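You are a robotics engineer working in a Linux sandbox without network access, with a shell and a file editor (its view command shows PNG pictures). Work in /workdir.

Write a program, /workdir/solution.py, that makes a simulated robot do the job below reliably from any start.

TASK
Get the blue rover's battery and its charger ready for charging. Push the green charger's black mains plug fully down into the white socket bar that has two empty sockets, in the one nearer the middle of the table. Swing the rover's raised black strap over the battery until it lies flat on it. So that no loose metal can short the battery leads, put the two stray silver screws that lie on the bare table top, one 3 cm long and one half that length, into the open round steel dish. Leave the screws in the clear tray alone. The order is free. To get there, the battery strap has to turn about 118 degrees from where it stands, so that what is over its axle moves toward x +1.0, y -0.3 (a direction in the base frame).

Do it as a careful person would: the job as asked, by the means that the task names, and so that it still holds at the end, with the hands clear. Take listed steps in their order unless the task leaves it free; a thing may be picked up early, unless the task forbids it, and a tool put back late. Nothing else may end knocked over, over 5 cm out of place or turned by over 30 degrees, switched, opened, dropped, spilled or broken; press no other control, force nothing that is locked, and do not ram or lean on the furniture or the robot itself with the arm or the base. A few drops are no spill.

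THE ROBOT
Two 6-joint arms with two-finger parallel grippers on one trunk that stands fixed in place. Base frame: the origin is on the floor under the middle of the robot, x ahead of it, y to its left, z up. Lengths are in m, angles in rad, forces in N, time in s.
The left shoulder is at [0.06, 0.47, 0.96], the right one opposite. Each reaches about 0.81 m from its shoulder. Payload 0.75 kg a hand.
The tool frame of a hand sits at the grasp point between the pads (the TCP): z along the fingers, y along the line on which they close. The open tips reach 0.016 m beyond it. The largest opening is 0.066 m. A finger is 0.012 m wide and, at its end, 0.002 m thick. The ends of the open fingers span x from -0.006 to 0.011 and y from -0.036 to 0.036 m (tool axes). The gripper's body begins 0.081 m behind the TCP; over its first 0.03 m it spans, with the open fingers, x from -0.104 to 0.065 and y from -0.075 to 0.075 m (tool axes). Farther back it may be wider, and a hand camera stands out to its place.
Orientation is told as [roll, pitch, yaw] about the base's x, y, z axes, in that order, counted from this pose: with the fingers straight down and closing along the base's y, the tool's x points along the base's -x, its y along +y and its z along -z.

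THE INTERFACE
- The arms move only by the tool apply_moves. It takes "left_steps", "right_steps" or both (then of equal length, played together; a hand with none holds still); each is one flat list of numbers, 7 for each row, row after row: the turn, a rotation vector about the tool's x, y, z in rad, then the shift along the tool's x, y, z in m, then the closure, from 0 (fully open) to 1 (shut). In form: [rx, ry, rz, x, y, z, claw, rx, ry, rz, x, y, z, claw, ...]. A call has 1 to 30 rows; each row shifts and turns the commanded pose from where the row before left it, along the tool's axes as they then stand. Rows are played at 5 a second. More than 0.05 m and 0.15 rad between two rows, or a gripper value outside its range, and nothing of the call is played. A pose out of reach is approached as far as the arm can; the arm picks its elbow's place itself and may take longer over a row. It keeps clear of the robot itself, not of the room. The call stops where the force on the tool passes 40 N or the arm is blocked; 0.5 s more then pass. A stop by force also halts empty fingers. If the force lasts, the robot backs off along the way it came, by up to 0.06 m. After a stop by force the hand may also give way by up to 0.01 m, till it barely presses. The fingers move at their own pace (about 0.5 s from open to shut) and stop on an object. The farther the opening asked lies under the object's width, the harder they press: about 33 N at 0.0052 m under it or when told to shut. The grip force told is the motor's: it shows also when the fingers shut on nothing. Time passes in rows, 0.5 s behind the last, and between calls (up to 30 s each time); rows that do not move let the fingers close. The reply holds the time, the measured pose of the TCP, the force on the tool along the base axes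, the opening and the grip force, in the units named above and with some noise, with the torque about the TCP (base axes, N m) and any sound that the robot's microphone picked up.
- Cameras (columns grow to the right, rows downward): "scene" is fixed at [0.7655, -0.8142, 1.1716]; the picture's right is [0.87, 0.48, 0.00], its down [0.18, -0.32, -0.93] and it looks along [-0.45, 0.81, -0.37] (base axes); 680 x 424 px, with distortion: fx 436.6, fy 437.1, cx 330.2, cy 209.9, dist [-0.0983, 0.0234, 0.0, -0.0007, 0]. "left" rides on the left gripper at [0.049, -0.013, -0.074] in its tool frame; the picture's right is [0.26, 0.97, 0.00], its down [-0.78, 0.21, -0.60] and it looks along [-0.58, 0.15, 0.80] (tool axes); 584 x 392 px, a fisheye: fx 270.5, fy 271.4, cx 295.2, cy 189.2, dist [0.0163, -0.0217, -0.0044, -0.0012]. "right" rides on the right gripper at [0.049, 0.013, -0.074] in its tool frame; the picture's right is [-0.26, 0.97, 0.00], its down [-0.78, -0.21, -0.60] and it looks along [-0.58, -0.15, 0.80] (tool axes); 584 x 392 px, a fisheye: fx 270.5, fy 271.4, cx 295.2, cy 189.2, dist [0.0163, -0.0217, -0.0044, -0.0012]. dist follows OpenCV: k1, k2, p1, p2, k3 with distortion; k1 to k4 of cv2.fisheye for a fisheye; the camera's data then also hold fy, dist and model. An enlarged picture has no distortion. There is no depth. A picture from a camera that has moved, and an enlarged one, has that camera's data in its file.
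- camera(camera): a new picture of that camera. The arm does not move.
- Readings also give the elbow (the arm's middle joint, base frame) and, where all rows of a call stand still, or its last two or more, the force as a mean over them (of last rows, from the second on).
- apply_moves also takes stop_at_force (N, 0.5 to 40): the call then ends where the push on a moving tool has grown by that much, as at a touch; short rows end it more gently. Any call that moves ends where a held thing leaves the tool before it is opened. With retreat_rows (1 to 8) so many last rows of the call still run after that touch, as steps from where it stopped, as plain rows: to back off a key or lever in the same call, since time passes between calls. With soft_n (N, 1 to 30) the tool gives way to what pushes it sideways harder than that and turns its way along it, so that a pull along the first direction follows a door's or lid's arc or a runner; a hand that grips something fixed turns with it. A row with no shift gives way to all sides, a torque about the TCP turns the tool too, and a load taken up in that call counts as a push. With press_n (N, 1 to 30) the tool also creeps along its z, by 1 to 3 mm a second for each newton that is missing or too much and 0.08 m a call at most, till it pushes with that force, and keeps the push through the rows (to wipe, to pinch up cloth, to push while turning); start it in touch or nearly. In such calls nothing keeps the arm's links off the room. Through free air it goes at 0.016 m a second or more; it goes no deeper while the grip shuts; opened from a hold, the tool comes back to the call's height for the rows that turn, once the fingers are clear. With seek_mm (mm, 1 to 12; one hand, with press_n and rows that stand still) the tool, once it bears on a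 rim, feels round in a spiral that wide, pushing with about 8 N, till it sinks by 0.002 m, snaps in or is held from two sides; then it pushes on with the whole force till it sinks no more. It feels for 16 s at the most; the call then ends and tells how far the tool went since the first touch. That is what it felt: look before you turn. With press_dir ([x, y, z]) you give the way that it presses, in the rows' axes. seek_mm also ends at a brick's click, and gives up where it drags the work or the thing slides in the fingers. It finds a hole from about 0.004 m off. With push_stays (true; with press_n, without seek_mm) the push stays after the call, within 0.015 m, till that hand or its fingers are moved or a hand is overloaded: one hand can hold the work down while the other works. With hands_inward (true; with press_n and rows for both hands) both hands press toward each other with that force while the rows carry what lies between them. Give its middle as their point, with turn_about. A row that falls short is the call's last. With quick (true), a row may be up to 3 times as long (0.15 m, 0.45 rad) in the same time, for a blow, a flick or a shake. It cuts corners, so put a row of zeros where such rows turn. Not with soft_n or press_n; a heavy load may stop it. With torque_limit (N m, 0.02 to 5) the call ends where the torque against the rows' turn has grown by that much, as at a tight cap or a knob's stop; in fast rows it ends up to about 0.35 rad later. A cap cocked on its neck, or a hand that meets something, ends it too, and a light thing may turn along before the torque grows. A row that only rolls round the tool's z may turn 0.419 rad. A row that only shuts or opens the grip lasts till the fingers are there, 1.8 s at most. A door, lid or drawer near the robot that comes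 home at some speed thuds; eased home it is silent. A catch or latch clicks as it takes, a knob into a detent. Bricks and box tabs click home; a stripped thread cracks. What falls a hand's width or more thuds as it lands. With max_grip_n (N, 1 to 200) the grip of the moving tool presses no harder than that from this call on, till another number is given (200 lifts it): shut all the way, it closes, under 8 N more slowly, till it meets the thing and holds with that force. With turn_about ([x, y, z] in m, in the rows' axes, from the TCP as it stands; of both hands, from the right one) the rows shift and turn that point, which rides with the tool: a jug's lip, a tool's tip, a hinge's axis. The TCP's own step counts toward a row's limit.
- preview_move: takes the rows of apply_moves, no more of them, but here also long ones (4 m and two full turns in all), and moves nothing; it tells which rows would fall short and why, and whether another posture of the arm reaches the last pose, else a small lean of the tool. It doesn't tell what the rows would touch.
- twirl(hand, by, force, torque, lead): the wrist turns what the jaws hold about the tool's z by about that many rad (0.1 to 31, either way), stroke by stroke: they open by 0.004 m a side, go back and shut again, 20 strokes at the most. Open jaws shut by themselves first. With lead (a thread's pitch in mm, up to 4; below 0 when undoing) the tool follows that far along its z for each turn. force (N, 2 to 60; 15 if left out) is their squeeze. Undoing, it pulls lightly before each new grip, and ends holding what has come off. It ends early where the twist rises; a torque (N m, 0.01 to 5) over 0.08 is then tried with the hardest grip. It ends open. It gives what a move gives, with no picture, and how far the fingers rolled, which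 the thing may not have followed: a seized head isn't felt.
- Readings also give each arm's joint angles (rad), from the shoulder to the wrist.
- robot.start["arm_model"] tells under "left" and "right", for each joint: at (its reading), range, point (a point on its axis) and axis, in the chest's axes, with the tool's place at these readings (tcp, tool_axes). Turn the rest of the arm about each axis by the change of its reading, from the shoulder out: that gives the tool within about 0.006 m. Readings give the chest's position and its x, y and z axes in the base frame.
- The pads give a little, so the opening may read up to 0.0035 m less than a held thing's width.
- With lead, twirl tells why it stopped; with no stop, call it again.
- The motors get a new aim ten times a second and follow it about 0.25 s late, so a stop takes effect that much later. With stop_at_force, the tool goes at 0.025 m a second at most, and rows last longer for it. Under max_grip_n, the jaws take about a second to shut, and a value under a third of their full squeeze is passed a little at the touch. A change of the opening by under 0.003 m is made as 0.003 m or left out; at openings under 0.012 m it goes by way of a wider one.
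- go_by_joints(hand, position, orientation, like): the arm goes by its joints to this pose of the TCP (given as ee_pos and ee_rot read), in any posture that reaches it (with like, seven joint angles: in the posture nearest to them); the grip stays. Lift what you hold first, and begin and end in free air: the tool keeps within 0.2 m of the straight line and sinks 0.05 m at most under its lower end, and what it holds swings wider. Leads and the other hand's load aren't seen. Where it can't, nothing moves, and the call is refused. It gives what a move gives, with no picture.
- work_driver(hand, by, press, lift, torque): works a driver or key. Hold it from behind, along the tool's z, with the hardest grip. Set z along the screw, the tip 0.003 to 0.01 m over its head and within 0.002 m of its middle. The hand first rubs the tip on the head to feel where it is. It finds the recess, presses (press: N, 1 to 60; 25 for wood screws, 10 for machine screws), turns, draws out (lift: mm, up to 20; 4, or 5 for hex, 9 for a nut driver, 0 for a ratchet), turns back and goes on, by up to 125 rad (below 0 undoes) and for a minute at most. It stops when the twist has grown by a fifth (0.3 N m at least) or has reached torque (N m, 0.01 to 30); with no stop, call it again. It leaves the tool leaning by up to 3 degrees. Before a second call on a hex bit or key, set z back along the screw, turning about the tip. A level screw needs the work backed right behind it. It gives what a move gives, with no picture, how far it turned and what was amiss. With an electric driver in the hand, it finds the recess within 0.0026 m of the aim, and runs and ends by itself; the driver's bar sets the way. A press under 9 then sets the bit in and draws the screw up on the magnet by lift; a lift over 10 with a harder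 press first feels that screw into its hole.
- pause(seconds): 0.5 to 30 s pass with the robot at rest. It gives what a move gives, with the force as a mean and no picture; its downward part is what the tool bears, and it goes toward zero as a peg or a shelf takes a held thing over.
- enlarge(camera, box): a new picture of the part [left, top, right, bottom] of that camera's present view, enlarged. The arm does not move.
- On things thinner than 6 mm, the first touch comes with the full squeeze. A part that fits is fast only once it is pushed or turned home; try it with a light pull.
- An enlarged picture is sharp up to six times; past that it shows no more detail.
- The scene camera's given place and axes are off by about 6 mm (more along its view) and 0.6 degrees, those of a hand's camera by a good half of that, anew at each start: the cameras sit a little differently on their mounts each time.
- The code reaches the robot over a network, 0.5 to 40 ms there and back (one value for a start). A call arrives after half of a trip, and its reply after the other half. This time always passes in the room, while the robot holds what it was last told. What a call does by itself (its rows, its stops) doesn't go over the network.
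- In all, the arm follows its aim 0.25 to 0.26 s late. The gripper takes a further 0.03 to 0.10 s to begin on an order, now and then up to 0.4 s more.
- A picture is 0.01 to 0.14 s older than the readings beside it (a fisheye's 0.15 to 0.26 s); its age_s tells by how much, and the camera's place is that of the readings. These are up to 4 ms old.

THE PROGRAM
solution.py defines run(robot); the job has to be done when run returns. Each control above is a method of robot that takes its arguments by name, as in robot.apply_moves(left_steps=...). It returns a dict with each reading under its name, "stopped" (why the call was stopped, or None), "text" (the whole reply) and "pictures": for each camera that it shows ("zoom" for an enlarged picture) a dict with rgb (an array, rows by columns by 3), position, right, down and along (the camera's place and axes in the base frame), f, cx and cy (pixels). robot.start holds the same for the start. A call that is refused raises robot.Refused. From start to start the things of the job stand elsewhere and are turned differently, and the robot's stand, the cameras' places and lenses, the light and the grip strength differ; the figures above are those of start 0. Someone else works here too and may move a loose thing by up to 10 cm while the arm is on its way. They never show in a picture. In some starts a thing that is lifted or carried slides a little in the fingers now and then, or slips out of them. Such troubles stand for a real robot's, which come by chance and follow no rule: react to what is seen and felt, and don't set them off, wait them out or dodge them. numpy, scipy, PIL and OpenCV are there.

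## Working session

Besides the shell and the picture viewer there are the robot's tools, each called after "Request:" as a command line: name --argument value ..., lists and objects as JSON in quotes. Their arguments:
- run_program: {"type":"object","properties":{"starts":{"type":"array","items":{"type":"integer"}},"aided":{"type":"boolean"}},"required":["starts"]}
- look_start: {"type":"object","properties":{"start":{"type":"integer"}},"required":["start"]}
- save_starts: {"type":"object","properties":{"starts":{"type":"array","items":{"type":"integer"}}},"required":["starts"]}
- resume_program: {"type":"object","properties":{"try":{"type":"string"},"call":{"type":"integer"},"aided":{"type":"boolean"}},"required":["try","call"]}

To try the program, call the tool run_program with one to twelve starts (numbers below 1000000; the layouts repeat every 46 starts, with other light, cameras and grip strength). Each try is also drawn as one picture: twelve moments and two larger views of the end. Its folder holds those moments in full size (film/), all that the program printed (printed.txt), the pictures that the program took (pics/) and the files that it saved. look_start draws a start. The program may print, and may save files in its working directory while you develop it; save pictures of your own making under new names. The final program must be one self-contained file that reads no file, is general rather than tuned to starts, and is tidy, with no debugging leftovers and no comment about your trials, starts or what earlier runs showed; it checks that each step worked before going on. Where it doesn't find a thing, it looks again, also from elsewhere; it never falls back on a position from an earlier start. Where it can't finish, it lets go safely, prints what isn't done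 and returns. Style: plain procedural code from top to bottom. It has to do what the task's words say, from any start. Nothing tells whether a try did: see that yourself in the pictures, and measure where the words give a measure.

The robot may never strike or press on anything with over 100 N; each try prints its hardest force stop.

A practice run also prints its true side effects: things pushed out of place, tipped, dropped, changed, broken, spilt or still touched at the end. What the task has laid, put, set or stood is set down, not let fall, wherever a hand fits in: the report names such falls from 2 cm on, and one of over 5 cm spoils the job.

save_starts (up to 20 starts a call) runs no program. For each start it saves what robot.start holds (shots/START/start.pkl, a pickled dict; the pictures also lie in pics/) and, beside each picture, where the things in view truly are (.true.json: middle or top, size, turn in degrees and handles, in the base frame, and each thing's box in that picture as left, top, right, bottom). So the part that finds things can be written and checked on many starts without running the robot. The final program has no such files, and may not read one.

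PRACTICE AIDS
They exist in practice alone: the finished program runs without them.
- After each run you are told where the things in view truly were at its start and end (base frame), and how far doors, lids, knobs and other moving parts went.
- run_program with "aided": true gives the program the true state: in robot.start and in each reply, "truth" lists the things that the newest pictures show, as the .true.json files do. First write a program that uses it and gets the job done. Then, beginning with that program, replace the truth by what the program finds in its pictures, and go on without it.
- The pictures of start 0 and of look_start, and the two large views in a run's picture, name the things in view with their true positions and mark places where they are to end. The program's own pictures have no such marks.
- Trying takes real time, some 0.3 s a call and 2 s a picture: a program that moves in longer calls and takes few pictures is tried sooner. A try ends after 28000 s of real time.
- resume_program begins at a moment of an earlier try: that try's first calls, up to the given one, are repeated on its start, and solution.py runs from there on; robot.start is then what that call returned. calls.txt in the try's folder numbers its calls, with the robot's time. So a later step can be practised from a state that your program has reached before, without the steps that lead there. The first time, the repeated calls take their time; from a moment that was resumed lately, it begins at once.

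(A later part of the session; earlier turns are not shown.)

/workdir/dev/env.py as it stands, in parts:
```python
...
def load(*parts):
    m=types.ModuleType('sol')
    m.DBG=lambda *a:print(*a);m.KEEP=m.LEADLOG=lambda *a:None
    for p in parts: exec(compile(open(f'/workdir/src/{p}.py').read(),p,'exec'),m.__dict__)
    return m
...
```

```bash
cd /workdir; cat src/e_plug.py src/z_main.py
```

```text
# ---------------------------------------------------------------- the plug

PLUG_LIFT, PLUG_ALOFT = 0.036, 0.085
# Ways to grip it: the opening, how far the fingertips go past its middle, and how much worse that is.
PLUG_GRIPS = [(0.05, 0.004, 0.0), (0.042, 0.004, 0.2), (0.042, 0.001, 0.4)]


def measure_socket(shots, guess):
    """The middle of the socket near a place and the direction of its row of holes, if two pictures show it."""
    found = [(shot.eye, *pair) for shot in shots for pair in find_sockets(shot, guess, 0.035, 0.0002)[:1]]
    if len(found) < 2:
        return None
    eyes, centres, rows = np.swapaxes(found, 0, 1)
    return SimpleNamespace(centre=meeting_point(eyes, centres), row=unit(np.sign(rows @ rows[0]) @ rows))


def locate_socket(arm, shots):
    """Finds the bar's two empty sockets and measures the one that is nearer the table's middle."""
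    for twist_sign in (-1, 1, -1):
        seen = np.array([centre for shot in shots
                         for centre, _ in find_sockets(shot, np.array([0.45, -0.3]), 0.28, 0.0008)])
        agreed = [centre for centre in seen if np.sum(np.linalg.norm(seen - centre, axis=1) < 0.015) >= 2]
        paired = [centre for centre in agreed if np.any(np.abs(np.linalg.norm(seen - centre, axis=1) - 0.1) < 0.04)]
        DBG('sockets', len(seen), len(agreed), len(paired))
        if paired:
            guess = max(paired, key=lambda centre: centre[1])
            close = close_looks(arm, guess, 0.04, 0.19)
            socket = measure_socket(close, guess)
            if socket is not None:
                level_arm(arm, shots + close, socket.centre, SOCKET_FACE)
                return measure_socket(close, guess) or socket
        shots += tour(arm, RIGHT_TOUR, twist_sign, enlarged=True)
    raise Trouble("the socket was not found")


def locate_plug(arm, shots, socket, middle, half):
    """Has a close look at what may be the plug in these pictures."""
    on_bench = [place for place in plug_candidates(shots, middle, half)
                if within_reach(arm, place) and place[0] > socket.centre[0] - 0.05]
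    for guess in on_bench[:5]:
        close = close_looks(arm, guess, 0.055, 0.22)
        plug = find_plug(close, guess) if len(close) > 1 else None
        if plug is not None and 0.006 < np.linalg.norm(plug.centre - guess) < 0.04:
            plug = find_plug(close, plug.centre)
        if plug is not None and plug.support > 0.7 and TABLE + 0.008 < plug.centre[2] < SOCKET_FACE + 0.042:
            return plug
    return None


def seated_pose(socket, cord=X):
    """The plug's centre and axes when it is fully home, with its cord about this way: at best toward the table."""
    return socket.centre + UP * 0.012, turn(UP * heading_of(socket.row * np.sign(np.cross(UP, cord) @ socket.row)))


def hand_for(hold, centre, rot):
    """The hand's pose that brings the held plug to this pose."""
    hand = rot @ hold.rot.T
    return centre - hand @ hold.centre, hand


def bar_edges(socket):
    """Points along the socket bar's upper edges."""
    middle_line = socket.centre + socket.row * SOCKET_BAR_HALF[0] * np.linspace(-1, 1, 73)[:, None]
    return np.vstack([middle_line + np.cross(UP, socket.row) * SOCKET_BAR_HALF[1] * side for side in (-1, 1)])


def plan_plug(arm, plug, seat, edges):
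    """The best way to take the plug, clear of some edges: the hand's pose, its opening and the plug's place in it."""
    plans = []
    for flip, pitch, roll, (width, depth, doubt) in product((0, np.pi), np.arange(-8, 9) * 0.1,
                                                            np.arange(-3, 4) * 0.08, PLUG_GRIPS):
        in_hand = (turn(X * pitch) @ turn(UP * flip) @ FINGERS_DOWN @ turn(UP * np.pi / 2)).T
        hold = SimpleNamespace(centre=PAD_MIDDLE - UP * depth, rot=in_hand)
        grasp, plugged = hand_for(hold, plug.centre, plug.rot @ turn(Y * roll)), hand_for(hold, *seat)
        leans = np.arccos(np.clip([-grasp[1][2, 2], -plugged[1][2, 2]], -1, 1))
        if leans.max() < 0.85 and all(reachable(arm, tip + UP * up, rot)
                                      for tip, rot in (grasp, plugged) for up in (-0.005, 0.06)):
            first, last = inverse(arm, *grasp)[5], inverse(arm, *plugged)[5]
            cost = leans @ [1, 1.5] + 3 * abs(roll) + 0.2 * abs(last - first - 0.3) + 0.1 * (abs(first) + abs(last))
            plans.append((cost + doubt + 250 * finger_overlap(*grasp, width, edges), grasp, width, hold))
    if not plans:
        raise Trouble("the plug lies where it cannot be taken")
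    return min(plans, key=lambda plan: plan[0])[1:]


def refit_plug(shot, centre, rot, spread):
    plug = fit_plug(shot.eye[None], outline_rays(shot, centre), centre, rot, np.array(spread))
    KEEP('refit', shot, centre, plug)
    DBG('refit', ((plug.centre - centre) @ rot * 1000).round(1), np.degrees(turn_vector(rot.T @ plug.rot)).round(1), plug.support)
    return plug


def plug_in_hand(arm, hold, play):
    """Measures how the plug sits between the fingers; play is how far it may have swivelled there."""
    tip, rot = pose(arm)
    shot = zoom(arm, tip + rot @ hold.centre, 0.042)
    tip, rot = shot.hand
    plug = refit_plug(shot, tip + rot @ hold.centre, rot @ hold.rot, [0.0005, 0.003, 0.003, play, 0.01, 0.01])
    return hold if plug.support < 0.3 else SimpleNamespace(centre=rot.T @ (plug.centre - tip), rot=rot.T @ plug.rot)


def holds_plug(arm):
    return arm.closure == 1 and 0.03 < opening(arm) < 0.04


def take_plug(arm, plug, tip, rot, width):
    """Grips the plug at this pose of the hand, after a last look at it."""
    travel(arm, tip - rot[:, 2] * 0.05, rot)
    settle(arm)
    again = refit_plug(zoom(arm, plug.centre, 0.05), plug.centre, plug.rot, [0.002] * 3 + [0.02] * 3)
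    if again.support < 0.6 or np.linalg.norm(again.centre - plug.centre) > 0.006:
        raise Trouble("the plug was not where it had been seen")
    tip = tip + again.centre - plug.centre
    set_fingers(arm, width)
    for clearance in (0.02, 0.0):
        goal = tip - rot[:, 2] * clearance
        if not glide(arm, goal, rot, step=0.008) or (goal - pose(arm)[0]) @ rot[:, 2] > 0.008:
            raise Trouble("the way to the plug was blocked")
        settle(arm)
        STATE(arm, 'at plug')
    set_fingers(arm, 0.0)
    if not holds_plug(arm):
        raise Trouble("the plug was not gripped")


def carry_plug(arm, tip, rot, step):
    carry(arm, glide, tip, rot, step, holds_plug)


def push_down(arm, tip, most):
    """Pushes down ever harder, till the hand sinks no more under this force. Tells how far it stayed above its goal.

    The soft arm strays outward as it pushes, so its aim leans inward.
    """
    inward = -along(outward(arm, tip))
    for depth in np.arange(0.002, 0.025, 0.0015):
        before = (pose(arm)[0] - tip)[2]
        free = glide(arm, tip - UP * depth + inward * 0.3 * (depth + 0.003), step=0.002, free=False)
        STATE(arm, 'push %.1f %s' % ((pose(arm)[0] - tip)[2] * 1000, arm.heard))
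        left = (pose(arm)[0] - tip)[2]
        if not free or before - left < 0.0008 and np.linalg.norm(arm.reply[arm.name + "_wrist_force"]) > most:
            break
    glide(arm, tip + UP * left, step=0.004, free=False)
    return left


def find_holes(arm, hold, seat):
    """Lowers the pins onto the holes, a little elsewhere each time, till they sink in. Tells the hand's goal."""
    shifts_mm = [(0, 0), (0, 0), (0, 1.5), (0, -1.5), (1.3, 0), (-1.3, 0), (0, 3), (0, -3)]
    for attempt, (across, lengthwise) in enumerate(shifts_mm):
        tip, rot = hand_for(hold, *seat)
        carry_plug(arm, tip + UP * PLUG_LIFT, rot, 0.012)
        hold = plug_in_hand(arm, hold, 0.1 if attempt else 0.05)
        tip, rot = hand_for(hold, *seat)
        tip = tip + seat[1] @ [across, lengthwise, 0] * 0.001
        carry_plug(arm, tip + UP * (PIN_LENGTH + 0.003), rot, 0.004)
        settle(arm, 0.0006)
        STATE(arm, 'above')
        glide(arm, tip + UP * 0.009, rot, 0.002, free=False, rest=1)
        STATE(arm, 'in %.1f' % ((pose(arm)[0] - tip)[2] * 1000))
        if holds_plug(arm) and (pose(arm)[0] - tip)[2] < 0.0155:
            return tip
    raise Trouble("the pins did not find the holes")


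def insert_plug(arm, hold, seat, jammed):
    """Brings the plug in nose first, so that its cord trails behind, and pushes it into the socket.

    Where the plug has to pass over its cord, it does so high up, where the cord hangs below the pins, and near the
    charger, where the cord is slack.
    """
    tip, rot = hand_for(hold, *seat)
    reversed_seat = seat[1][0, 1] > 0
    taken_tip, taken_rot = forward(arm, arm.aim)
    carry_plug(arm, taken_tip * [1, 1, 0] + UP * (tip[2] + PLUG_LIFT), taken_rot, 0.008)
    if jammed or reversed_seat or arm.aim[5] - inverse(arm, tip, rot)[5] > 1.9:
        DBG('aloft')
        carry_plug(arm, tip + [0.09, 0.08, PLUG_ALOFT], taken_rot, 0.015)
        carry_plug(arm, tip + [0.09, 0.08, PLUG_ALOFT], rot, 0.02)
    carry_plug(arm, tip + ([-0.02, 0.04, PLUG_LIFT + 0.02] if reversed_seat else [0.1, 0.04, PLUG_LIFT]), rot, 0.02)
    push_down(arm, find_holes(arm, hold, seat), 28)


def press_plug(arm, socket):
    """Pushes on the plug's back with the fingertips, where it cannot cock as in the grip. True once it snaps home."""
    rot = leaning(arm, socket.centre, 0.0)
    for shift, most in ((0.0, 33), (0.004, 37), (-0.004, 40)):
        back = socket.centre + UP * 0.024 + np.cross(UP, socket.row) * shift - rot @ PAD_MIDDLE
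        travel(arm, back + UP * 0.02, rot)
        set_fingers(arm, 0.012)
        settle(arm)
        left = push_down(arm, back, most)
        if left < -0.006:
            return False
        if "snap" in arm.heard and left < 0.003:
            return True
    return False


def cord_way(plug, socket, jammed):
    """Which way the cord is to point in the socket, where the plug fits either way round.

    Far from the charger, a cord that points at the robot already bends to the left, and a long left turn would curl
    it under the plug. A plug that has jammed gets half a turn, which takes such a curl out.
    """
    if jammed:
        return plug.rot[:, 1]
    return -X if -1.6 < heading_of(plug.rot[:, 0]) < -0.9 and plug.centre[1] < socket.centre[1] + 0.07 else X


def plug_once(arm, plug, socket):
    """One go at the plug. If it does not go in, it is laid back."""
    in_socket = np.linalg.norm(plug.centre - seated_pose(socket)[0]) < 0.008
    if in_socket and press_plug(arm, socket):
        return
    let_go(arm)
    seat = seated_pose(socket, cord_way(plug, socket, jammed=in_socket))
    grasp, width, hold = plan_plug(arm, plug, seat, bar_edges(socket))
    DBG('grip', width, hold.centre, grasp[1][2], finger_overlap(*grasp, width, bar_edges(socket)))
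    DBG('plug grasp', inverse(arm, *grasp).round(2), inverse(arm, *hand_for(hold, *seat)).round(2))
    take_plug(arm, plug, *grasp, width)
    arm.heard = ""
    try:
        insert_plug(arm, hold, seat, jammed=in_socket)
    except Trouble:
        if holds_plug(arm):
            travel(arm, *grasp)
        raise
    let_go(arm)
    if not press_plug(arm, socket):
        raise Trouble("the plug did not go fully home")


def plug_in(arm, shots, socket):
    """Plugs the charger in, looking for the plug afresh after each go that failed."""
    middle, half = np.array([0.53, -0.23, TABLE]), 0.22
    for attempt in range(7):
        plug = locate_plug(arm, shots, socket, middle, half)
        try:
            if plug is None:
                raise Trouble("the plug was not found")
            return plug_once(arm, plug, socket)
        except Trouble as trouble:
            DBG('TROUBLE', trouble)
            reason, last_place = trouble, pose(arm)[0]
        finally:
            let_go(arm)
        if plug is None:
            middle, half = np.array([0.53, -0.23, TABLE]), 0.27
            shots = tour(arm, RIGHT_TOUR, (-1) ** attempt)
        else:
            socket = measure_socket(close_looks(arm, socket.centre, 0.04, 0.19), socket.centre) or socket
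            middle, half = last_place, 0.15
            shots = tour(arm, circle(middle))
    raise reason


# ---------------------------------------------------------------- the job

def survey(arm):
    """Calibrates the arm over its half of the bench. Returns the pictures and the socket."""
    shots = calibrated_tour(arm, RIGHT_TOUR)
    socket = locate_socket(arm, shots)
    KEEP('tour', shots, arm, socket)
    return shots, socket


def do(arm, name, step, *arguments):
    """Carries out one step of the job and returns its result, or else prints that it is not done."""
    try:
        return step(arm, *arguments)
    except Exception as trouble:
        print(f"Not done: {name} ({trouble}).")
        return None


def run(robot):
    left, right = new_arm(robot, "left"), new_arm(robot, "right")
    do(right, "taking the right hand aside", park)
    do(left, "folding the battery strap down", fold_strap)
    do(left, "taking the left hand aside", park)
    surveyed = do(right, "plugging the charger in and putting the screws into the dish", survey)
    if surveyed is not None:
        shots, socket = surveyed
        do(right, "plugging the charger in", plug_in, shots, socket)
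        do(right, "putting the screws into the dish", clear_screws, socket)
    do(right, "taking the right hand aside", park)
```

```bash
cd /workdir; cat src/b_calib.py src/f_screw.py
```

```text
# ---------------------------------------------------------------- calibration

def grey(rgb):
    return rgb.mean(axis=2, dtype=np.float32)


def tamed(miss):
    """Misses as they count in a robust fit: large ones hardly more than moderate ones."""
    return np.sign(miss) * np.sqrt(np.log1p(miss ** 2))


def finger_corners(shots):
    """The pixels of the open fingers' near corners. The fingers are what stays dark in all pictures."""
    brightest = np.max([grey(shot.rgb) for shot in shots], axis=0)
    height, width = brightest.shape
    level = 0.62 * np.median(brightest[height // 8:height // 2, width // 3:2 * width // 3])
    fine = cv2.resize(brightest, None, fx=4, fy=4, interpolation=cv2.INTER_CUBIC)[:height * 3]
    dark = cv2.morphologyEx((fine < level).astype(np.uint8), cv2.MORPH_OPEN, np.ones((3, 3)))
    labels = ndimage.label(dark)[0]
    rows, columns = np.nonzero(np.isin(labels, labels[-1]) & (labels > 0))
    pixels = (np.column_stack([columns, rows]) + 0.5) / 4 - 0.5
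    corners = []
    for side in (-1, 1):
        inward = side * (width / 2 - pixels[:, 0])
        near = pixels[(-130 < inward) & (inward < 0) & (pixels[:, 1] > 70)]
        corners.append(near[np.argsort(near @ [side * 0.7, 1.0])[:3]].mean(axis=0))
    return np.array(corners)


def features(shot, middle):
    """SIFT points of a picture, taken from its view from above: their places there, rays and descriptors."""
    grid = level_grid(middle, 0.3, 0.0008)
    pixels = project(shot, grid).astype(np.float32)
    above = cv2.cvtColor(sample(shot.rgb, pixels), cv2.COLOR_RGB2GRAY)
    usable = np.uint8(shown(shot, grid) & (np.linalg.norm(grid - shot.eye, axis=-1) < 0.55))
    points, descriptors = cv2.SIFT_create(1500, contrastThreshold=0.02).detectAndCompute(
        above, cv2.erode(usable, np.ones((13, 13))))
    places = np.array([point.pt for point in points])
    return places * 0.0008, local_rays(shot, sample(pixels, places[None])[0]), descriptors


def matched_rays(shots, middle):
    """For points seen in two pictures: both pictures' numbers and both rays."""
    found = [features(shot, middle) for shot in shots]
    numbers, rays = [], []
    for i, j in zip(*np.triu_indices(len(shots), 1)):
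        pairs = np.array([(best.queryIdx, best.trainIdx)
                          for best, second in cv2.BFMatcher().knnMatch(found[i][2], found[j][2], k=2)
                          if best.distance < 0.7 * second.distance], int).reshape(-1, 2)
        pairs = pairs[np.linalg.norm(found[i][0][pairs[:, 0]] - found[j][0][pairs[:, 1]], axis=1) < 0.07]
        if len(pairs) >= 8:
            pairs = pairs[::len(pairs) // 80 + 1]
            numbers += [(i, j)] * len(pairs)
            rays += list(np.stack([found[i][1][pairs[:, 0]], found[j][1][pairs[:, 1]]], axis=1))
    return np.array(numbers), np.array(rays)


def calibrate(arm, shots, middle):
    """Finds the joints' offsets and the camera's seat that make all pictures agree."""
    corners = finger_corners(shots)
    numbers, rays = matched_rays(shots, middle)
    seat, seat_axes = arm.mount
    corner_points = np.array([FINGER_CORNER * [1, side, 1] for side in (-1, 1)])
    spread = np.r_[[0.03] * 6, [0.004] * 3, [0.006] * 3, [0.0015] * 6 * len(shots)]

    def mount(x):
        return seat + x[6:9], turn(x[9:12]) @ seat_axes

    def misses(x):
        place, axes = mount(x)
        hands = [forward(arm, shot.readings + x[:6] + play) for shot, play in zip(shots, x[12:].reshape(-1, 6))]
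        eyes = np.array([tip + rot @ place for tip, rot in hands])[numbers]
        sights = np.einsum("npij,npj->npi", np.array([rot @ axes for _, rot in hands])[numbers], rays)
        across = np.cross(unit(eyes[:, 1] - eyes[:, 0])[:, None], sights)
        angles = np.sum(across[:, 0] * sights[:, 1], axis=1) / np.sqrt(np.sum(across ** 2, axis=(1, 2)))
        return angles * shots[0].focal[0]

    def residuals(y, scale):
        x = np.r_[y, np.zeros(len(spread) - len(y))] * spread
        place, axes = mount(x)
        seen = to_pixels(shots[0], (corner_points - place) @ axes)
        return np.r_[0.7 * tamed(misses(x) / scale), 4 * tamed((seen - corners).ravel() / (4 * scale)), y]

    y = np.zeros(12)
    for scale in (10.0, 3.0, 1.0):
        y = least_squares(residuals, y, args=(scale,), max_nfev=15).x
    x = least_squares(residuals, np.r_[y, np.zeros(6 * len(shots))], args=(0.5,), max_nfev=10).x * spread
    arm.aim = arm.aim + x[:6] - arm.offset
    arm.offset, arm.mount = x[:6], mount(x)
    arm.dbg = dict(x=x, y=y*spread[:12], n=len(numbers), med=np.median(np.abs(misses(x))), corners=corners)
    return np.mean(np.abs(misses(x)) < 1.0) > 0.5


def level_arm(arm, shots, landmark, height):
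    """Corrects the shoulder's offset, which the pictures alone hardly tell, by a landmark's known height."""
    tilt = np.eye(6)[1] * (landmark[2] - height) / np.linalg.norm((landmark - arm.shoulder)[:2])
    DBG('level', arm.name, landmark[2] - height)
    arm.offset, arm.aim = arm.offset + tilt, arm.aim + tilt
    for shot in shots:
        place_camera(arm, shot)


# ---------------------------------------------------------------- the screws

def locate_dish(arm, shots, middle):
    """The centre of the dish's rim, from these pictures or else from new ones."""
    for twist_sign in (1, -1, 1):
        dish = find_dish(shots, middle, 0.21)
        if dish is not None:
            return dish
        shots = tour(arm, RIGHT_TOUR, twist_sign)
    raise Trouble("the dish was not found")


def search_tour(socket, number):
    """Places all over the table beside the socket bar. Each tour has them a little elsewhere."""
    shift = ((0, 0), (0.03, -0.065), (-0.03, 0.04), (0.05, 0.065))[number % 4]
    cells = [(column, row) for column in range(3) for row in range(5)[::(-1) ** (column + 1)]]
    return [(*socket.centre[:2] + shift + (0.06 + 0.12 * column, 0.13 * row - 0.19), TABLE,
             0.7 * ((column + row) % 3 - 1), 0.15 * (-1) ** (column + row)) for column, row in cells]


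def worth_a_look(arm, candidates, dish, dismissed):
    """The candidates within reach and outside the dish, first those that close looks have dismissed least often."""
    places = [place for place in candidates
              if within_reach(arm, place) and np.linalg.norm((place - dish)[:2]) > DISH_RADIUS - 0.004]
    return sorted(places, key=lambda place: sum(np.linalg.norm(place - other) < 0.01 for other in dismissed))


def locate_screw(arm, candidates, wanted, dismissed):
    """Has a close look at one candidate after the other, till one is a screw that is still wanted."""
    while candidates:
        place = candidates.pop(0)
        shots = close_looks(arm, place, 0.042, 0.19, lean=LOOKING_BACK)
        screw = find_screw(shots, place, 0.014) if len(shots) > 1 else None
        if screw is not None and screw.name in wanted and glints(shots, screw):
            return screw
        dismissed.append(place)
    return None


def high_edges(socket, dish):
    """Points along the upper edges of the socket bar, the seated plug and the dish, which the fingers have to miss."""
    centre, rot = seated_pose(socket)
    plug = centre + UP * PLUG_HALF[2] - rot[:, 1] * np.linspace(0, 0.05, 26)[:, None]
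    rim = [dish + DISH_RADIUS * along(angle) for angle in np.arange(72) * np.pi / 36]
    return np.vstack([bar_edges(socket), plug, rim])


def plan_screw(arm, screw, edges, bias):
    """The hand's pose and opening for a screw: as upright as the arm's reach and the things around allow.

    Both fingertips have to get down to the table, so the line on which they close stays nearly level.
    Where the hand must lean, that line lies askew to the screw, which turns as the fingers shut.
    A screw too short for that is taken by its ends. The pads take in the head, as they can ride up on a bare shank.
    """
    length = SCREWS[screw.name]
    pinched = screw.centre + along(screw.yaw) * (length / 2 - 0.007)
    skews = [(skew, 0.4 * abs(skew - bias) + 0.5 * skew ** 2)
             for skew in np.arange(-10, 11) * 0.1 if abs(skew) < 35 * length]
    skews += [(np.pi / 2, 0.45 - bias)] if length < 0.02 else []
    pitches, rolls, plans = np.arange(-15, 9) * 0.05, np.arange(-3, 4) * 0.08, []
    for (skew, doubt), pitch, roll, flip in product(skews, pitches, rolls, (0, np.pi)):
        rot = turn(UP * (screw.yaw + skew + flip)) @ turn(Y * pitch) @ turn(X * roll) @ FINGERS_DOWN
        low_corner = PAD_MIDDLE + X * np.clip(-0.014 * rot[2, 0], -0.0035, 0.0035)
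        tip = pinched - rot @ (low_corner - UP * 0.002)
        width = SCREW_OPENING + min(0.01 * abs(np.tan(skew)), length - 0.003)
        cost = (doubt + abs(pitch) + pitch ** 2 + 1.5 * abs(roll) + 20 * roll ** 2
                + 250 * finger_overlap(tip, rot, width, edges) + 0.1 * rot[:, 0] @ along(outward(arm, tip)))
        plans.append((cost, tip, rot, width))
    for _, tip, rot, width in sorted(plans, key=lambda plan: plan[0]):
        if all(reachable(arm, point, rot) for point in (tip, tip + way_back(rot) * 0.09)):
            DBG('grasp', 'skew %d pitch %d roll %d' % tuple(np.degrees([wrapped(heading_of(rot[:, 1]) - screw.yaw + np.pi / 2, np.pi), *np.arcsin(rot[2, :2])])), 'over', finger_overlap(tip, rot, width, edges), inverse(arm, tip, rot).round(2))
            return tip, rot, width
    raise Trouble(f"the {screw.name} lies out of reach")


def touch_table(arm, tip):
    """Lowers the fingertips in small steps, till they stay behind their aim because they are on the table."""
    rot = forward(arm, arm.aim)[1]
    way = -UP - 0.15 * along(outward(arm, tip))
    corners = PAD_MIDDLE + [[x, y * (opening(arm) / 2 + 0.002), 0] for x in (-0.0055, 0.0055) for y in (-1, 1)]
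    tip = tip * [1, 1, 0] + UP * (TABLE - np.min(corners @ rot[2]))
    firm = 0.015 * np.sum((tip - arm.shoulder)[:2] ** 2)
    glide(arm, tip - way * 0.017, step=0.008)
    settle(arm, tries=3)
    for clearance in (0.012, 0.008, 0.005):
        glide(arm, tip - way * clearance, step=0.003)
        STATE(arm, 'over screw')
    for depth in np.arange(-0.002, 0.0141, 0.002):
        before = (pose(arm)[0] - tip)[2]
        free = glide(arm, tip + way * depth, step=0.003, free=False)
        height = (pose(arm)[0] - tip)[2]
        STATE(arm, 'touch %.1f' % (height * 1000))
        if not free or before - height < 0.0007 and firm - depth < height < 0.003:
            break
    if height > 0.0055:
        raise Trouble("the fingertips did not get down to the table")


def take_screw(arm, screw, tip, rot, width):
    """Sets the fingertips on the table on either side of the screw, after a last look at it, and shuts them."""
    travel(arm, tip + way_back(rot) * 0.045, rot)
    settle(arm, 0.002)
    again = find_screw([zoom(arm, screw.centre, 0.032)], screw.centre, 0.008)
    if again is None or again.name != screw.name or abs(wrapped(again.yaw - screw.yaw, np.pi)) > 0.3:
        raise Trouble(f"the {screw.name} was not where it had been seen")
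    tip = tip + (again.centre - screw.centre) / 2
    set_fingers(arm, width)
    touch_table(arm, tip)
    SCENE(arm, tip, screw.name)
    arm.closure = 1.0
    sinking = width / 2 * abs(rot[2, 1])
    glide(arm, forward(arm, arm.aim)[0] - UP * sinking, step=0.001, free=False, rest=4, max_grip_n=14)
    STATE(arm, 'soft')
    set_fingers(arm, 0.0, max_grip_n=200)
    STATE(arm, 'shut %.1f' % ((pose(arm)[0] - tip)[2] * 1000))
    SCENE(arm, tip, screw.name)
    glide(arm, pose(arm)[0] + UP * 0.006, step=0.003, free=False)
    carry(arm, glide, tip + way_back(rot) * 0.042, rot, 0.006, holds_screw)
    STATE(arm, 'lifted')


def holds_screw(arm):
    return arm.closure == 1 and 0.0007 < opening(arm) < 0.017


def carry_screw(arm, tip, rot, step):
    carry(arm, swing, tip, rot, step, holds_screw)


def pose_in_dish(arm, dish, aside):
    """The most upright pose of the hand low in the dish, so far aside from its middle."""
    out = outward(arm, dish)
    for lean in np.arange(0, 0.8, 0.05):
        rot = leaning(arm, dish, out, lean)
        tip = dish * [1, 1, 0] + along(out + np.pi / 2) * aside + UP * (DISH_FLOOR + 0.009) - rot @ PAD_MIDDLE
        if reachable(arm, tip, rot) and reachable(arm, tip + UP * 0.035, rot):
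            return tip, rot
    raise Trouble("the dish stands out of reach")


def put_in_dish(arm, dish, aside):
    """Carries the held screw over the dish, makes sure of the dish, and lets the screw go just over its floor."""
    for _ in range(3):
        tip, rot = pose_in_dish(arm, dish, aside)
        carry_screw(arm, tip + UP * 0.028, rot, 0.015)
        shot = look(arm)
        KEEP('overdish', shot, dish)
        if find_dish([shot], dish, 0.006, least=0.35) is not None:
            carry_screw(arm, tip, rot, 0.005)
            STATE(arm, 'in dish')
            set_fingers(arm, opening(arm) + 0.009)
            glide(arm, tip + UP * 0.028, step=0.008)
            return
        dish = find_dish([shot], dish, 0.12)
        if dish is None:
            break
    raise Trouble("the dish was not where it had been seen")


def move_screw(arm, screw, socket, dish, aside, bias):
    """One go at a screw, which is laid back if the dish is gone. Tells where it last was, and if it was carried."""
    carried = False
    try:
        tip, rot, width = plan_screw(arm, screw, high_edges(socket, dish), bias)
        take_screw(arm, screw, tip, rot, width)
        carried = True
        put_in_dish(arm, dish, aside)
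    except Trouble as trouble:
        DBG('TROUBLE', trouble)
        if holds_screw(arm):
            hop(arm, tip + UP * 0.04, rot, 0.015)
            hop(arm, tip + UP * 0.004, rot, 0.005)
    last_place = pose(arm)[0] if carried else screw.centre
    let_go(arm)
    return last_place, carried


def look_into_dish(arm, dish):
    """Where the dish stands now, and how much of its floor is covered."""
    shots = close_looks(arm, dish - UP * 0.008, 0.06, 0.2, AROUND[:2])
    seen = find_dish(shots, dish, 0.015, least=0.55)
    if seen is None:
        seen = locate_dish(arm, tour(arm, circle(dish)), dish)
        shots = close_looks(arm, seen - UP * 0.008, 0.06, 0.2, AROUND[:2])
    KEEP('indish', shots, seen)
    DBG('filled', filled_area(shots, seen) * 1e6)
    return seen, filled_area(shots, seen)


def clear_screws(arm, socket):
    """Searches the table for the screws and moves one after the other, till both show in the dish."""
    wanted, candidates, dismissed, dish = set(SCREWS), [], [], np.array([0.58, -0.24, DISH_RIM])
    tours = failures = covered = 0
    while wanted and failures < 12:
        screw = locate_screw(arm, candidates, wanted, dismissed)
        if screw is None:
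            if tours == 6:
                break
            shots = tour(arm, search_tour(socket, tours), (-1) ** tours, enlarged=True)
            dish = locate_dish(arm, shots, dish)
            candidates = worth_a_look(arm, screw_candidates(shots), dish, dismissed)[:7]
            KEEP('tiles', shots, dish)
            tours += 1
            continue
        aside = 0.008 if len(wanted) == 2 else -0.008
        last_place, carried = move_screw(arm, screw, socket, dish, aside, (0, 0, 0.4, -0.4)[failures % 4])
        if carried:
            before, (dish, covered) = covered, look_into_dish(arm, dish)
            if covered > before + SCREW_AREA:
                wanted.remove(screw.name)
                continue
        failures += 1
        shots = tour(arm, circle(last_place), enlarged=True)
        nearby = worth_a_look(arm, screw_candidates(shots), dish, dismissed)[:4] + [screw.centre]
        candidates = sorted(nearby, key=lambda place: np.linalg.norm(place - last_place)) + candidates
    if wanted:
        raise Trouble(" and ".join(f"the {name}" for name in sorted(wanted)) + " did not show in the dish")
```

```bash
cd /workdir; cat src/d_strap.py; cat dev/build.sh dev/show.sh dev/strip.py dev/wrap.py; ls runs | tail -8
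```

```text
# ---------------------------------------------------------------- getting to know the bench

# Places to look at: x, y, height, the hand's twist and its sideways lean.
LEFT_TOUR = [(0.40, 0.10, 0.78, 0.3, 0.0), (0.55, 0.08, 0.78, -0.5, -0.2), (0.55, 0.20, 0.84, 1.0, 0.25),
             (0.55, 0.32, 0.84, 1.5, -0.2), (0.42, 0.34, 0.84, 0.5, 0.3), (0.45, 0.28, 0.88, -0.6, -0.3),
             (0.62, 0.28, 0.85, -1.1, 0.2), (0.58, 0.50, 0.84, 0.0, -0.25), (0.50, 0.27, 0.84, 0.3, 0.0)]
RIGHT_TOUR = [(0.42, -0.10, 0.74, 0.0, 0.25), (0.42, -0.26, 0.74, -1.0, -0.2), (0.42, -0.42, 0.74, 0.2, 0.3),
              (0.56, -0.42, 0.74, 1.2, -0.25), (0.70, -0.42, 0.74, 0.3, 0.2), (0.70, -0.26, 0.74, -0.7, 0.0),
              (0.56, -0.26, 0.74, -1.3, 0.3), (0.56, -0.10, 0.74, 0.0, -0.3), (0.70, -0.10, 0.74, 0.7, 0.2),
              (0.66, 0.04, 0.74, 0.0, 0.0), (0.52, 0.04, 0.74, 1.0, 0.2)]
# Twists and sideways leans from which to look at one place.
AROUND = [(0.0, 0.0), (0.5, 0.45), (-0.5, -0.45)]


def tour(arm, places, twist_sign=1, enlarged=False):
    """Pictures of these places in turn."""
    shots, lean = [], LOOKING_BACK if enlarged else UPRIGHT
    for *point, twist, sideways in places:
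        goal = stance(arm, np.array(point), 0.29, twist * twist_sign, sideways * twist_sign, lean)
        if goal is not None:
            travel(arm, *goal)
            shots.append(zoom(arm, np.array(point), 0.145) if enlarged else look(arm))
    return shots


def circle(point):
    """A short tour round one place."""
    return [(*point[:2], TABLE, twist, 0.7 * sideways) for twist, sideways in AROUND]


def calibrated_tour(arm, places):
    """Tours the bench until the arm is calibrated, and returns the pictures."""
    shots = []
    for twist_sign in (1, -1):
        shots += tour(arm, places, twist_sign)
        if calibrate(arm, shots, np.mean(places, axis=0)[:3] + UP * 0.01):
            return [place_camera(arm, shot) for shot in shots]
    raise Trouble(f"the {arm.name} hand's pictures do not fit together")


def close_looks(arm, point, radius, distance, angles=AROUND, lean=UPRIGHT):
    """Enlarged pictures of a place from several sides."""
    shots = []
    for twist, sideways in angles:
        goal = (stance(arm, point, distance, twist, sideways, lean)
                or stance(arm, point, distance + 0.06, twist, sideways, lean))
        if goal is not None:
            travel(arm, *goal)
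            shots.append(zoom(arm, point, radius))
    return shots


def within_reach(arm, point):
    return 0.25 < np.linalg.norm((point - arm.shoulder)[:2]) < FARTHEST


def let_go(arm):
    """Opens the fingers enough to free what they hold, and wide once they are up."""
    if arm.closure == 1 and opening(arm) > 0.0005:
        set_fingers(arm, opening(arm) + 0.012)
    rise(arm)
    if arm.closure > 0:
        set_fingers(arm, FULL_OPENING)


def park(arm):
    """Takes the hand aside, clear of the bench's things and of the other arm."""
    let_go(arm)
    tip, rot = forward(arm, arm.aim)
    swing(arm, tip + way_back(rot) * max(0.93 - tip[2], 0.0), rot)
    travel(arm, np.array([0.33, -0.45 * arm.side, 1.03]), FINGERS_DOWN)


# ---------------------------------------------------------------- the strap

def upright_enough(arm, points, yaw):
    """The most upright hand at this yaw that reaches all these points."""
    for lean in np.arange(0.25, 0.9, 0.05):
        rot = leaning(arm, points[0], yaw, lean)
        if all(reachable(arm, point, rot) for point in points):
            return rot
    raise Trouble("the strap is out of reach")


def push_strap(arm, hinge, across, depth):
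    """Comes down behind the strap, sweeps it over with the fingertips and presses it flat. Tells how low they got."""
    behind = hinge - across * 0.052 + UP * 0.033
    arc = [hinge + 0.033 * (across * np.cos(angle) + UP * np.sin(angle)) for angle in np.radians([90, 65, 40, 20])]
    pressed = hinge + across * 0.033 - UP * depth
    rot = upright_enough(arm, [behind, behind + UP * 0.06, pressed, pressed + UP * 0.07], heading_of(across))
    centred = -rot @ PAD_MIDDLE
    travel(arm, behind + centred + UP * 0.06, rot)
    set_fingers(arm, 0.006)
    settle(arm, 0.002)
    lowered = glide(arm, behind + centred, step=0.015)
    if lowered and all(glide(arm, point + centred, step=0.008, free=False) for point in arc):
        glide(arm, pressed + centred, step=0.004, free=False, rest=3)
    height = pose(arm)[0][2] - hinge[2]
    glide(arm, pose(arm)[0] * [1, 1, 0] + UP * (hinge[2] + 0.065), step=0.015)
    set_fingers(arm, FULL_OPENING)
    return height


def strap_is_flat(arm, hinge, across):
    """True if, seen from all sides, no green of the label shows where the flat strap lies."""
    band = (hinge + np.linspace(0.012, 0.04, 15)[:, None, None] * across
            + np.linspace(-0.004, 0.004, 5)[:, None] * np.cross(UP, across))
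    shots = close_looks(arm, hinge + across * 0.025, 0.06, 0.24)
    green = [np.mean(is_green(sample(shot.rgb, project(shot, band)))) for shot in shots]
    KEEP('strap', shots, hinge, across)
    DBG('strap green', np.array(green))
    return len(shots) > 1 and max(green) < 0.1


def fold_strap(arm):
    """Finds the strap's hinge from the battery's label and pushes the strap over, till it is seen to lie flat."""
    shots = calibrated_tour(arm, LEFT_TOUR)
    for attempt in range(4):
        battery = find_battery(shots, np.mean(LEFT_TOUR, axis=0))
        if battery is not None:
            label = lifted_into_focus(shots, battery[0] + battery[1] * LABEL_WHITE / 2, 0.018)
            level_arm(arm, shots, label, BATTERY_TOP)
            seam, lengthwise = find_battery(shots, battery[0]) or battery
            across = np.cross(lengthwise, UP)
            hinge = seam + lengthwise * HINGE_ALONG + across * HINGE_ACROSS
            height = push_strap(arm, hinge, across, 0.008 + 0.003 * attempt)
            DBG('strap height', height)
            if strap_is_flat(arm, hinge, across) and height < 0.011:
                return
        shots = tour(arm, LEFT_TOUR, (-1) ** (attempt + 1))
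    raise Trouble("the battery was not found" if battery is None else "the strap does not lie flat")
cd /workdir && cat src/a_core.py src/b_calib.py src/c_find.py src/d_strap.py $(ls src/e_*.py src/f_*.py 2>/dev/null) src/${1:-z_main}.py dev/wrap.py > solution.py && python3 -m py_compile solution.py
# compact view of a run's log:  show.sh DIR [pattern to drop]
sed -E 's/ None$//; s/ tip \[[^]]*\]//; s/ +/ /g' /workdir/runs/$1/dbg.txt | grep -vE "${2:-^$}" | cut -c1-130
"""Builds the final solution.py: the sources without the logging lines."""
import re,ast,subprocess
src=''.join(open(f'/workdir/src/{p}.py').read() for p in ('a_core','b_calib','c_find','d_strap','e_plug','f_screw','z_main'))
lines=[l for l in src.splitlines() if not re.match(r'\s*(DBG|KEEP|LEADLOG|STATE|SCENE|SNAP)\(|\s*arm\.dbg =',l)]
out=re.sub(r'\n{4,}','\n\n\n','\n'.join(lines)).rstrip()+'\n'
tree=ast.parse(out)
defined={n.name for n in tree.body if isinstance(n,(ast.FunctionDef,ast.ClassDef))}
for n in tree.body:
    if isinstance(n,ast.Assign):
        defined|={x.id for t in n.targets for x in ast.walk(t) if isinstance(x,ast.Name)}
used={x.id for x in ast.walk(tree) if isinstance(x,ast.Name) and isinstance(x.ctx,ast.Load)}
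print('unused:',defined-used-{'run'},'lines',out.count('\n'),'longest',max(map(len,lines)))
for f in tree.body:
    if isinstance(f,ast.FunctionDef):
        st={x.id for x in ast.walk(f) if isinstance(x,ast.Name) and isinstance(x.ctx,ast.Store)}|{a.arg for a in f.args.args}
        ld={x.id for x in ast.walk(f) if isinstance(x,ast.Name) and isinstance(x.ctx,ast.Load)}
        if st-ld-{'_'}: print(f.name,'unused locals',st-ld-{'_'})
assert not re.search(r'DBG|KEEP|LEADLOG|STATE\(|SCENE|SNAP|truth|open\(',out)
open('/workdir/clean.py','w').write(out)


_inner_run = run
_KEPT = []
_LOUD = ('TROUBLE',)
def DBG(*a):
    line = ' '.join(str(np.round(v, 4) if isinstance(v, (np.ndarray, float, np.floating)) else v) for v in a)
    open('dbg.txt', 'a').write('%d %s\n' % (len(CALLS), line))
    if a[0] in _LOUD: print(len(CALLS), line)
def STATE(arm, tag):
    tip, rot = pose(arm)
    DBG(tag, 'tip', (tip * 1000).round(1), 'err', ((tip - forward(arm, arm.aim)[0]) * 1000).round(1), 'F', arm.reply[arm.name + '_wrist_force'], 'w', opening(arm), arm.reply['stopped'])
def SCENE(arm, point, name):
    if 'truth' not in arm.robot.start: return
    p = arm.robot.start['pictures']['scene']
    l = (point - p['position']) @ picture_axes(p)
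    u, v = l[:2] / l[2] * p['f'] + [p['cx'], p['cy']]
    v = min(v - 15, 380)
    arm.robot.enlarge(camera='scene', box=[int(u - 60), int(v - 40), int(u + 60), int(v + 40)])
    t = TRUTH.get(name)
    if t: DBG('   true', name, t['centre'], t['yaw'], t['tilt'])
def SNAP(arm, point):
    p = arm.robot.start['pictures']['scene']
    l = (point - p['position']) @ picture_axes(p)
    u, v = l[:2] / l[2] * p['f'] + [p['cx'], p['cy']]
    v = min(v, 424 - 76)
    arm.robot.enlarge(camera='scene', box=[int(u - 105), int(v - 75), int(u + 105), int(v + 75)])
def KEEP(tag, *a):
    import copy
    def strip(v):
        if isinstance(v, SimpleNamespace) and hasattr(v, 'robot'):
            return SimpleNamespace(**{k: copy.deepcopy(x) for k, x in vars(v).items() if k not in ('robot', 'reply')})
        return v
    _KEPT.append((tag, len(CALLS), *map(strip, a)))
_LEAD = []
def LEADLOG(arm, driven, free):
    _LEAD.append((arm.name, len(CALLS), arm.aim.copy(), arm.heading.copy(), driven.copy(), lead(arm, arm.aim), joints(arm), arm.offset.copy(), free))
def run(robot):
    import pickle
    np.set_printoptions(suppress=True, linewidth=200)
    log = []
    class Tap:
        start = robot.start
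        Refused = robot.Refused
        truth = {t['name']: t for t in robot.start.get('truth', [])}
        def __getattr__(self, name):
            def call(**k):
                r = getattr(robot, name)(**k)
                for t in r.get('truth', []) or []: Tap.truth[t['name']] = t
                log.append((name, k, {a: b for a, b in r.items() if a != 'pictures'}))
                return r
            return call
    global CALLS, TRUTH
    CALLS = log
    TRUTH = Tap.truth
    try:
        _inner_run(Tap())
    finally:
        pickle.dump((robot.start, log, Tap.truth, _KEPT, _LEAD), open('calls.pkl', 'wb'))
035_start43
035_start44
036_start44
037_start44
038_start28
038_start43
038_start44
038_start89
```

```bash
cd /workdir; sh dev/show.sh 038_start43 'touch|over screw' | head -70; echo ------; sh dev/show.sh 038_start89 'touch|over screw' | head -90; ls runs/038_start43 runs/038_start43/pics | head -30
```

```text
31 level left -0.0005
44 strap height 0.0057
53 strap green [0. 0. 0.]
88 sockets 6 6 6
97 level right -0.0031
106 plug [ 0.4157 -0.3528 0.7704] [-164.9 0.7 -1.2] 0.9333
106 plug [ 0.4157 -0.3528 0.7703] [-165.1 0.5 -1. ] 0.9333
106 grip 0.042 [ 0.0025 0. -0.001 ] [-0.0169 0.0707 -0.9974] 0.0012
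106 plug grasp [ 0.31 0.45 1.94 0.03 0.82 -1.54] [ 0.55 0.28 2.15 -0. 0.71 0.51]
111 refit [ 0.7 -0.9 -0. ] [-0.1 0. -0.1] 0.95
117 at plug err [ 0.2 -0.3 0.5] F [12.9, 3.3, -6.5] w 0.0419
120 stop stopped in row 2 (right hand): the force on the tool passed its limit at 40 N (the readings are from after the
120 at plug err [0. 0. 0.] F [0.4, 1.2, 4.9] w 0.0429 stopped in row 2 (right hand): the force on the tool passed its limit at 40 
127 refit [-0.3 1.1 -7.6] [2.9 0.1 0.2] 0.8
133 above err [ 1. 0. -3.1] F [3.4, 3.0, 6.0] w 0.035
134 in 12.2 err [6. 0.6 3.2] F [-4.1, -3.1, 23.3] w 0.035
135 stop stopped in row 7 (right hand): the force on the tool passed its limit at 40 N (the readings are from after the
135 push 10.5 err [0. 0. 0.] F [3.6, 0.9, 5.1] w 0.035 stopped in row 7 (right hand): the force on the tool passed its limit at 40
145 stop stopped in row 13 (right hand): the force on the tool passed its limit at 44 N (the readings are from after th
145 push 14.4 err [0. 0. 0.] F [2.2, 0.6, 6.3] w 0.0125 stopped in row 13 (right hand): the force on the tool passed its limit at 
156 push 4.9 err [-0.3 0.6 6.9] F [-2.3, -2.1, 26.0] w 0.0129
157 push 4.6 err [0.3 0.7 8.1] F [-3.0, -2.5, 27.3] w 0.0129
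158 push 0.4 snap err [0.3 0.7 5.4] F [-0.7, -0.8, 22.2] w 0.0129
159 push -0.1 snap err [0.8 0.8 6.4] F [-2.2, -1.5, 22.6] w 0.0129
160 push -0.2 snap err [1.1 1. 7.8] F [0.5, 0.3, 31.0] w 0.0129
161 push -0.1 snap err [1.6 1.4 9.4] F [0.2, -0.3, 34.8] w 0.0129
162 stop stopped in row 1 (right hand): the force on the tool passed its limit at 45 N (the readings are from after the
162 push 0.2 snap err [0. 0. 0.] F [2.1, 0.3, 5.7] w 0.0125 stopped in row 1 (right hand): the force on the tool passed its limit 
211 dish [ 0.546 -0.19 0.763] 0.8454
220 screw short screw [ 0.6178 -0.2952 0.742 ] 174 0.6768 0.7246
220 glints 0.5042 0.0168
220 grasp skew 0 pitch -2 roll 0 over 0 [ 0.31 1.08 0.81 -0.02 1.21 0.42]
228 screw short screw [ 0.6178 -0.2957 0.742 ] 180 0.8012 0.8012
242 true short screw [0.626, -0.319, 0.742] -5.0 6
243 soft err [ 2.6 -2.2 6.7] F [19.8, 5.2, 13.8] w 0.005
244 shut 1.1 err [ 2.7 -2.2 6.8] F [-10.6, -3.7, 13.0] w 0.0046
245 true short screw [0.627, -0.322, 0.749] -9.0 34
247 lifted err [-1.8 -0.2 -2.7] F [-4.9, -1.9, -8.4] w 0.0043
250 dish [ 0.544 -0.19 0.763] 0.623
251 in dish err [-0.7 0.2 0.2] F [7.0, 3.9, 5.0] w 0.0043
261 dish [ 0.546 -0.19 0.763] 0.84
261 filled 132.3125
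270 screw long screw [ 0.5852 -0.0727 0.742 ] 174 0.6618 0.6742
270 glints 0.4468 0.0167
270 grasp skew 17 pitch -22 roll 0 over 0 [ 0.72 1.14 0.73 -0.24 0.93 0.63]
279 screw long screw [ 0.5852 -0.0732 0.742 ] 174 0.6973 0.6973
293 true long screw [0.602, -0.097, 0.742] -6.0 3
294 soft err [4.7 0.8 6.9] F [-2.1, -2.2, 8.8] w 0.0046
295 shut 1.4 err [4.9 0.7 6.8] F [15.9, 13.3, 9.0] w 0.0043
296 true long screw [0.603, -0.095, 0.743] 9.0 5
298 lifted err [-2.1 -2.9 -5.9] F [26.5, 21.6, -7.3] w 0.0043
301 dish [ 0.544 -0.191 0.763] 0.6244
302 in dish err [3.1 2. 3.8] F [1.4, 1.1, 5.1] w 0.0043
312 dish [ 0.546 -0.19 0.763] 0.8315
312 filled 280.125
------
31 level left 0.0005
43 strap height 0.0065
52 strap green [0. 0. 0.]
87 sockets 6 6 6
96 level right -0.0032
105 plug [ 0.416 -0.3527 0.7706] [-165.7 0.7 0.1] 0.95
105 plug [ 0.4161 -0.3527 0.7705] [-165.8 0.2 0.1] 0.9667
105 grip 0.042 [ 0.0025 0. -0.001 ] [ 0.0021 0.0772 -0.997 ] 0.0009
105 plug grasp [ 0.32 0.46 1.93 0.01 0.83 -1.5 ] [0.55 0.28 2.15 0. 0.71 0.51]
113 refit [ 0.7 -1. 0.2] [-0.1 0.1 0.1] 0.95
118 at plug err [ 0. -0.9 0.1] F [10.7, 3.9, -7.0] w 0.042
122 stop stopped in row 2 (right hand): the force on the tool passed its limit at 46 N (the readings are from after the
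122 at plug err [0. 0. 0.] F [-1.7, -0.6, 4.7] w 0.0427 stopped in row 2 (right hand): the force on the tool passed its limit at 4
124 stop stopped in row 8 (right hand): the held thing left the tool; the commanded pose is now the measured one
125 TROUBLE it slipped from the fingers
154 plug [ 0.4152 -0.3529 0.7708] [-166.2 0.9 0.2] 0.95
154 plug [ 0.4152 -0.353 0.7709] [-166. 0.3 0.6] 0.95
154 grip 0.042 [ 0.0025 0. -0.001 ] [ 0.0105 0.154 -0.988 ] 0.0004
154 plug grasp [ 0.32 0.5 1.86 0. 0.94 -1.49] [0.55 0.28 2.15 0. 0.71 0.51]
162 refit [ 0.2 -0.4 -0. ] [-0.1 0.1 -0. ] 0.95
165 at plug err [-0.4 0.3 -0.7] F [1.8, 0.7, 4.4] w 0.042
171 at plug err [2.2 1. 5.5] F [4.7, 1.9, 33.1] w 0.042
172 stop stopped in row 1 (right hand): the force on the tool passed its limit at 45 N (the readings are from after the
178 refit [-0.7 0. -5.9] [0.4 0.2 0.1] 0.8
184 above err [ 2.6 0.5 -7.5] F [-8.1, -4.8, 3.1] w 0.0353
185 in 6.2 err [ 1.8 0.2 -2.8] F [2.8, 2.6, 26.4] w 0.035
186 push -1.1 snap err [2.2 0.1 0.9] F [-3.4, 0.7, 37.9] w 0.035
187 push -1.5 snap err [2.3 0.4 2. ] F [-2.5, 1.3, 40.3] w 0.0353
197 push -0.2 snap err [-0.9 -1.9 1.8] F [-3.2, -0.8, 37.8] w 0.0119
198 stop stopped in row 1 (right hand): the force on the tool passed its limit at 47 N (the readings are from after the
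198 push 0.1 snap err [0. 0. 0.] F [-1.1, 0.9, 5.4] w 0.0119 stopped in row 1 (right hand): the force on the tool passed its limit
247 dish [ 0.547 -0.19 0.763] 0.8293
256 screw short screw [ 0.6186 -0.2959 0.742 ] 180 0.6987 0.7297
256 glints 0.4782 0.0424
256 grasp skew 0 pitch -2 roll 0 over 0 [ 0.31 1.08 0.81 -0.02 1.21 0.31]
261 screw short screw [ 0.6181 -0.2959 0.742 ] 180 0.8003 0.8003
275 true short screw [0.626, -0.319, 0.742] -5.0 6
276 soft err [ 3.8 -2.1 6.7] F [17.1, 5.1, 10.9] w 0.0046
277 shut 0.9 err [ 3.8 -2.2 6.7] F [15.2, 4.4, 11.2] w 0.0042
278 true short screw [0.626, -0.319, 0.742] -5.0 6
280 lifted err [ 2.2 -0.1 -0.8] F [22.2, 6.4, -7.2] w 0.0042
283 dish [ 0.544 -0.19 0.763] 0.6183
284 in dish err [-1.5 -0.1 -1.8] F [-5.0, -2.5, 5.4] w 0.0042
294 dish [ 0.546 -0.19 0.763] 0.8229
294 filled 127.625
303 screw long screw [ 0.5855 -0.0729 0.742 ] 174 0.6899 0.7127
303 glints 0.5262 0.0418
303 grasp skew 17 pitch -22 roll 0 over 0 [ 0.71 1.14 0.73 -0.24 0.93 0.63]
307 screw long screw [ 0.5855 -0.0729 0.742 ] 174 0.734 0.734
321 true long screw [0.602, -0.097, 0.742] -6.0 3
322 soft err [2. 1.7 6.6] F [15.5, 14.8, 11.7] w 0.0046
323 shut 1.2 err [2. 1.5 6.6] F [-11.0, -9.5, 10.2] w 0.0038
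324 true long screw [0.603, -0.094, 0.743] 10.0 27
326 lifted err [ 0.6 0.5 -1.3] F [25.1, 21.4, -7.1] w 0.0038
329 dish [ 0.544 -0.189 0.763] 0.5904
330 in dish err [-0.6 -0.5 -0.3] F [-8.8, -3.1, 7.4] w 0.0038
340 dish [ 0.547 -0.19 0.763] 0.8029
340 filled 264.3125
runs/038_start43:
calls.pkl
calls.txt
dbg.txt
film
film.png
pics
printed.txt
solution.py

runs/038_start43/pics:
000_left.json
000_left.png
000_right.json
000_right.png
000_scene.json
000_scene.png
008_left.json
008_left.png
012_left.json
012_left.png
016_left.json
016_left.png
019_left.json
019_left.png
023_left.json
023_left.png
027_left.json
027_left.png
030_left.json
```

```bash
cd /workdir; ls runs/038_start89/pics | grep png | sed -n 20,70p | tr '\n' ' '; python3 - <<'E'
import json
t=json.load(open([__import__('glob').glob('shots/43/*scene*.true.json')+__import__('glob').glob('shots/43/pics/*scene*.true.json')][0][0]))
print(json.dumps(t)[:3000])
E
```

```text
085_right.png 088_right.png 092_right.png 095_right.png 099_right.png 102_right.png 106_right.png 110_zoom.png 113_zoom.png 117_zoom.png 120_zoom.png 124_zoom.png 127_zoom.png 136_zoom.png 155_zoom.png 159_zoom.png 162_zoom.png 166_right.png 169_right.png 172_right.png 176_zoom.png 179_zoom.png 182_zoom.png 191_zoom.png 209_zoom.png 238_zoom.png 241_zoom.png 244_zoom.png 247_zoom.png 251_zoom.png 254_zoom.png 257_zoom.png 260_zoom.png 263_zoom.png 267_zoom.png 270_zoom.png 273_zoom.png 276_zoom.png 279_zoom.png 283_zoom.png 286_zoom.png 290_zoom.png 293_zoom.png 298_zoom.png 313_zoom.png 316_zoom.png 321_right.png 330_zoom.png 333_zoom.png 336_zoom.png 339_zoom.png Traceback (most recent call last):
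  File "<stdin>", line 2, in <module>
IndexError: list index out of range
```

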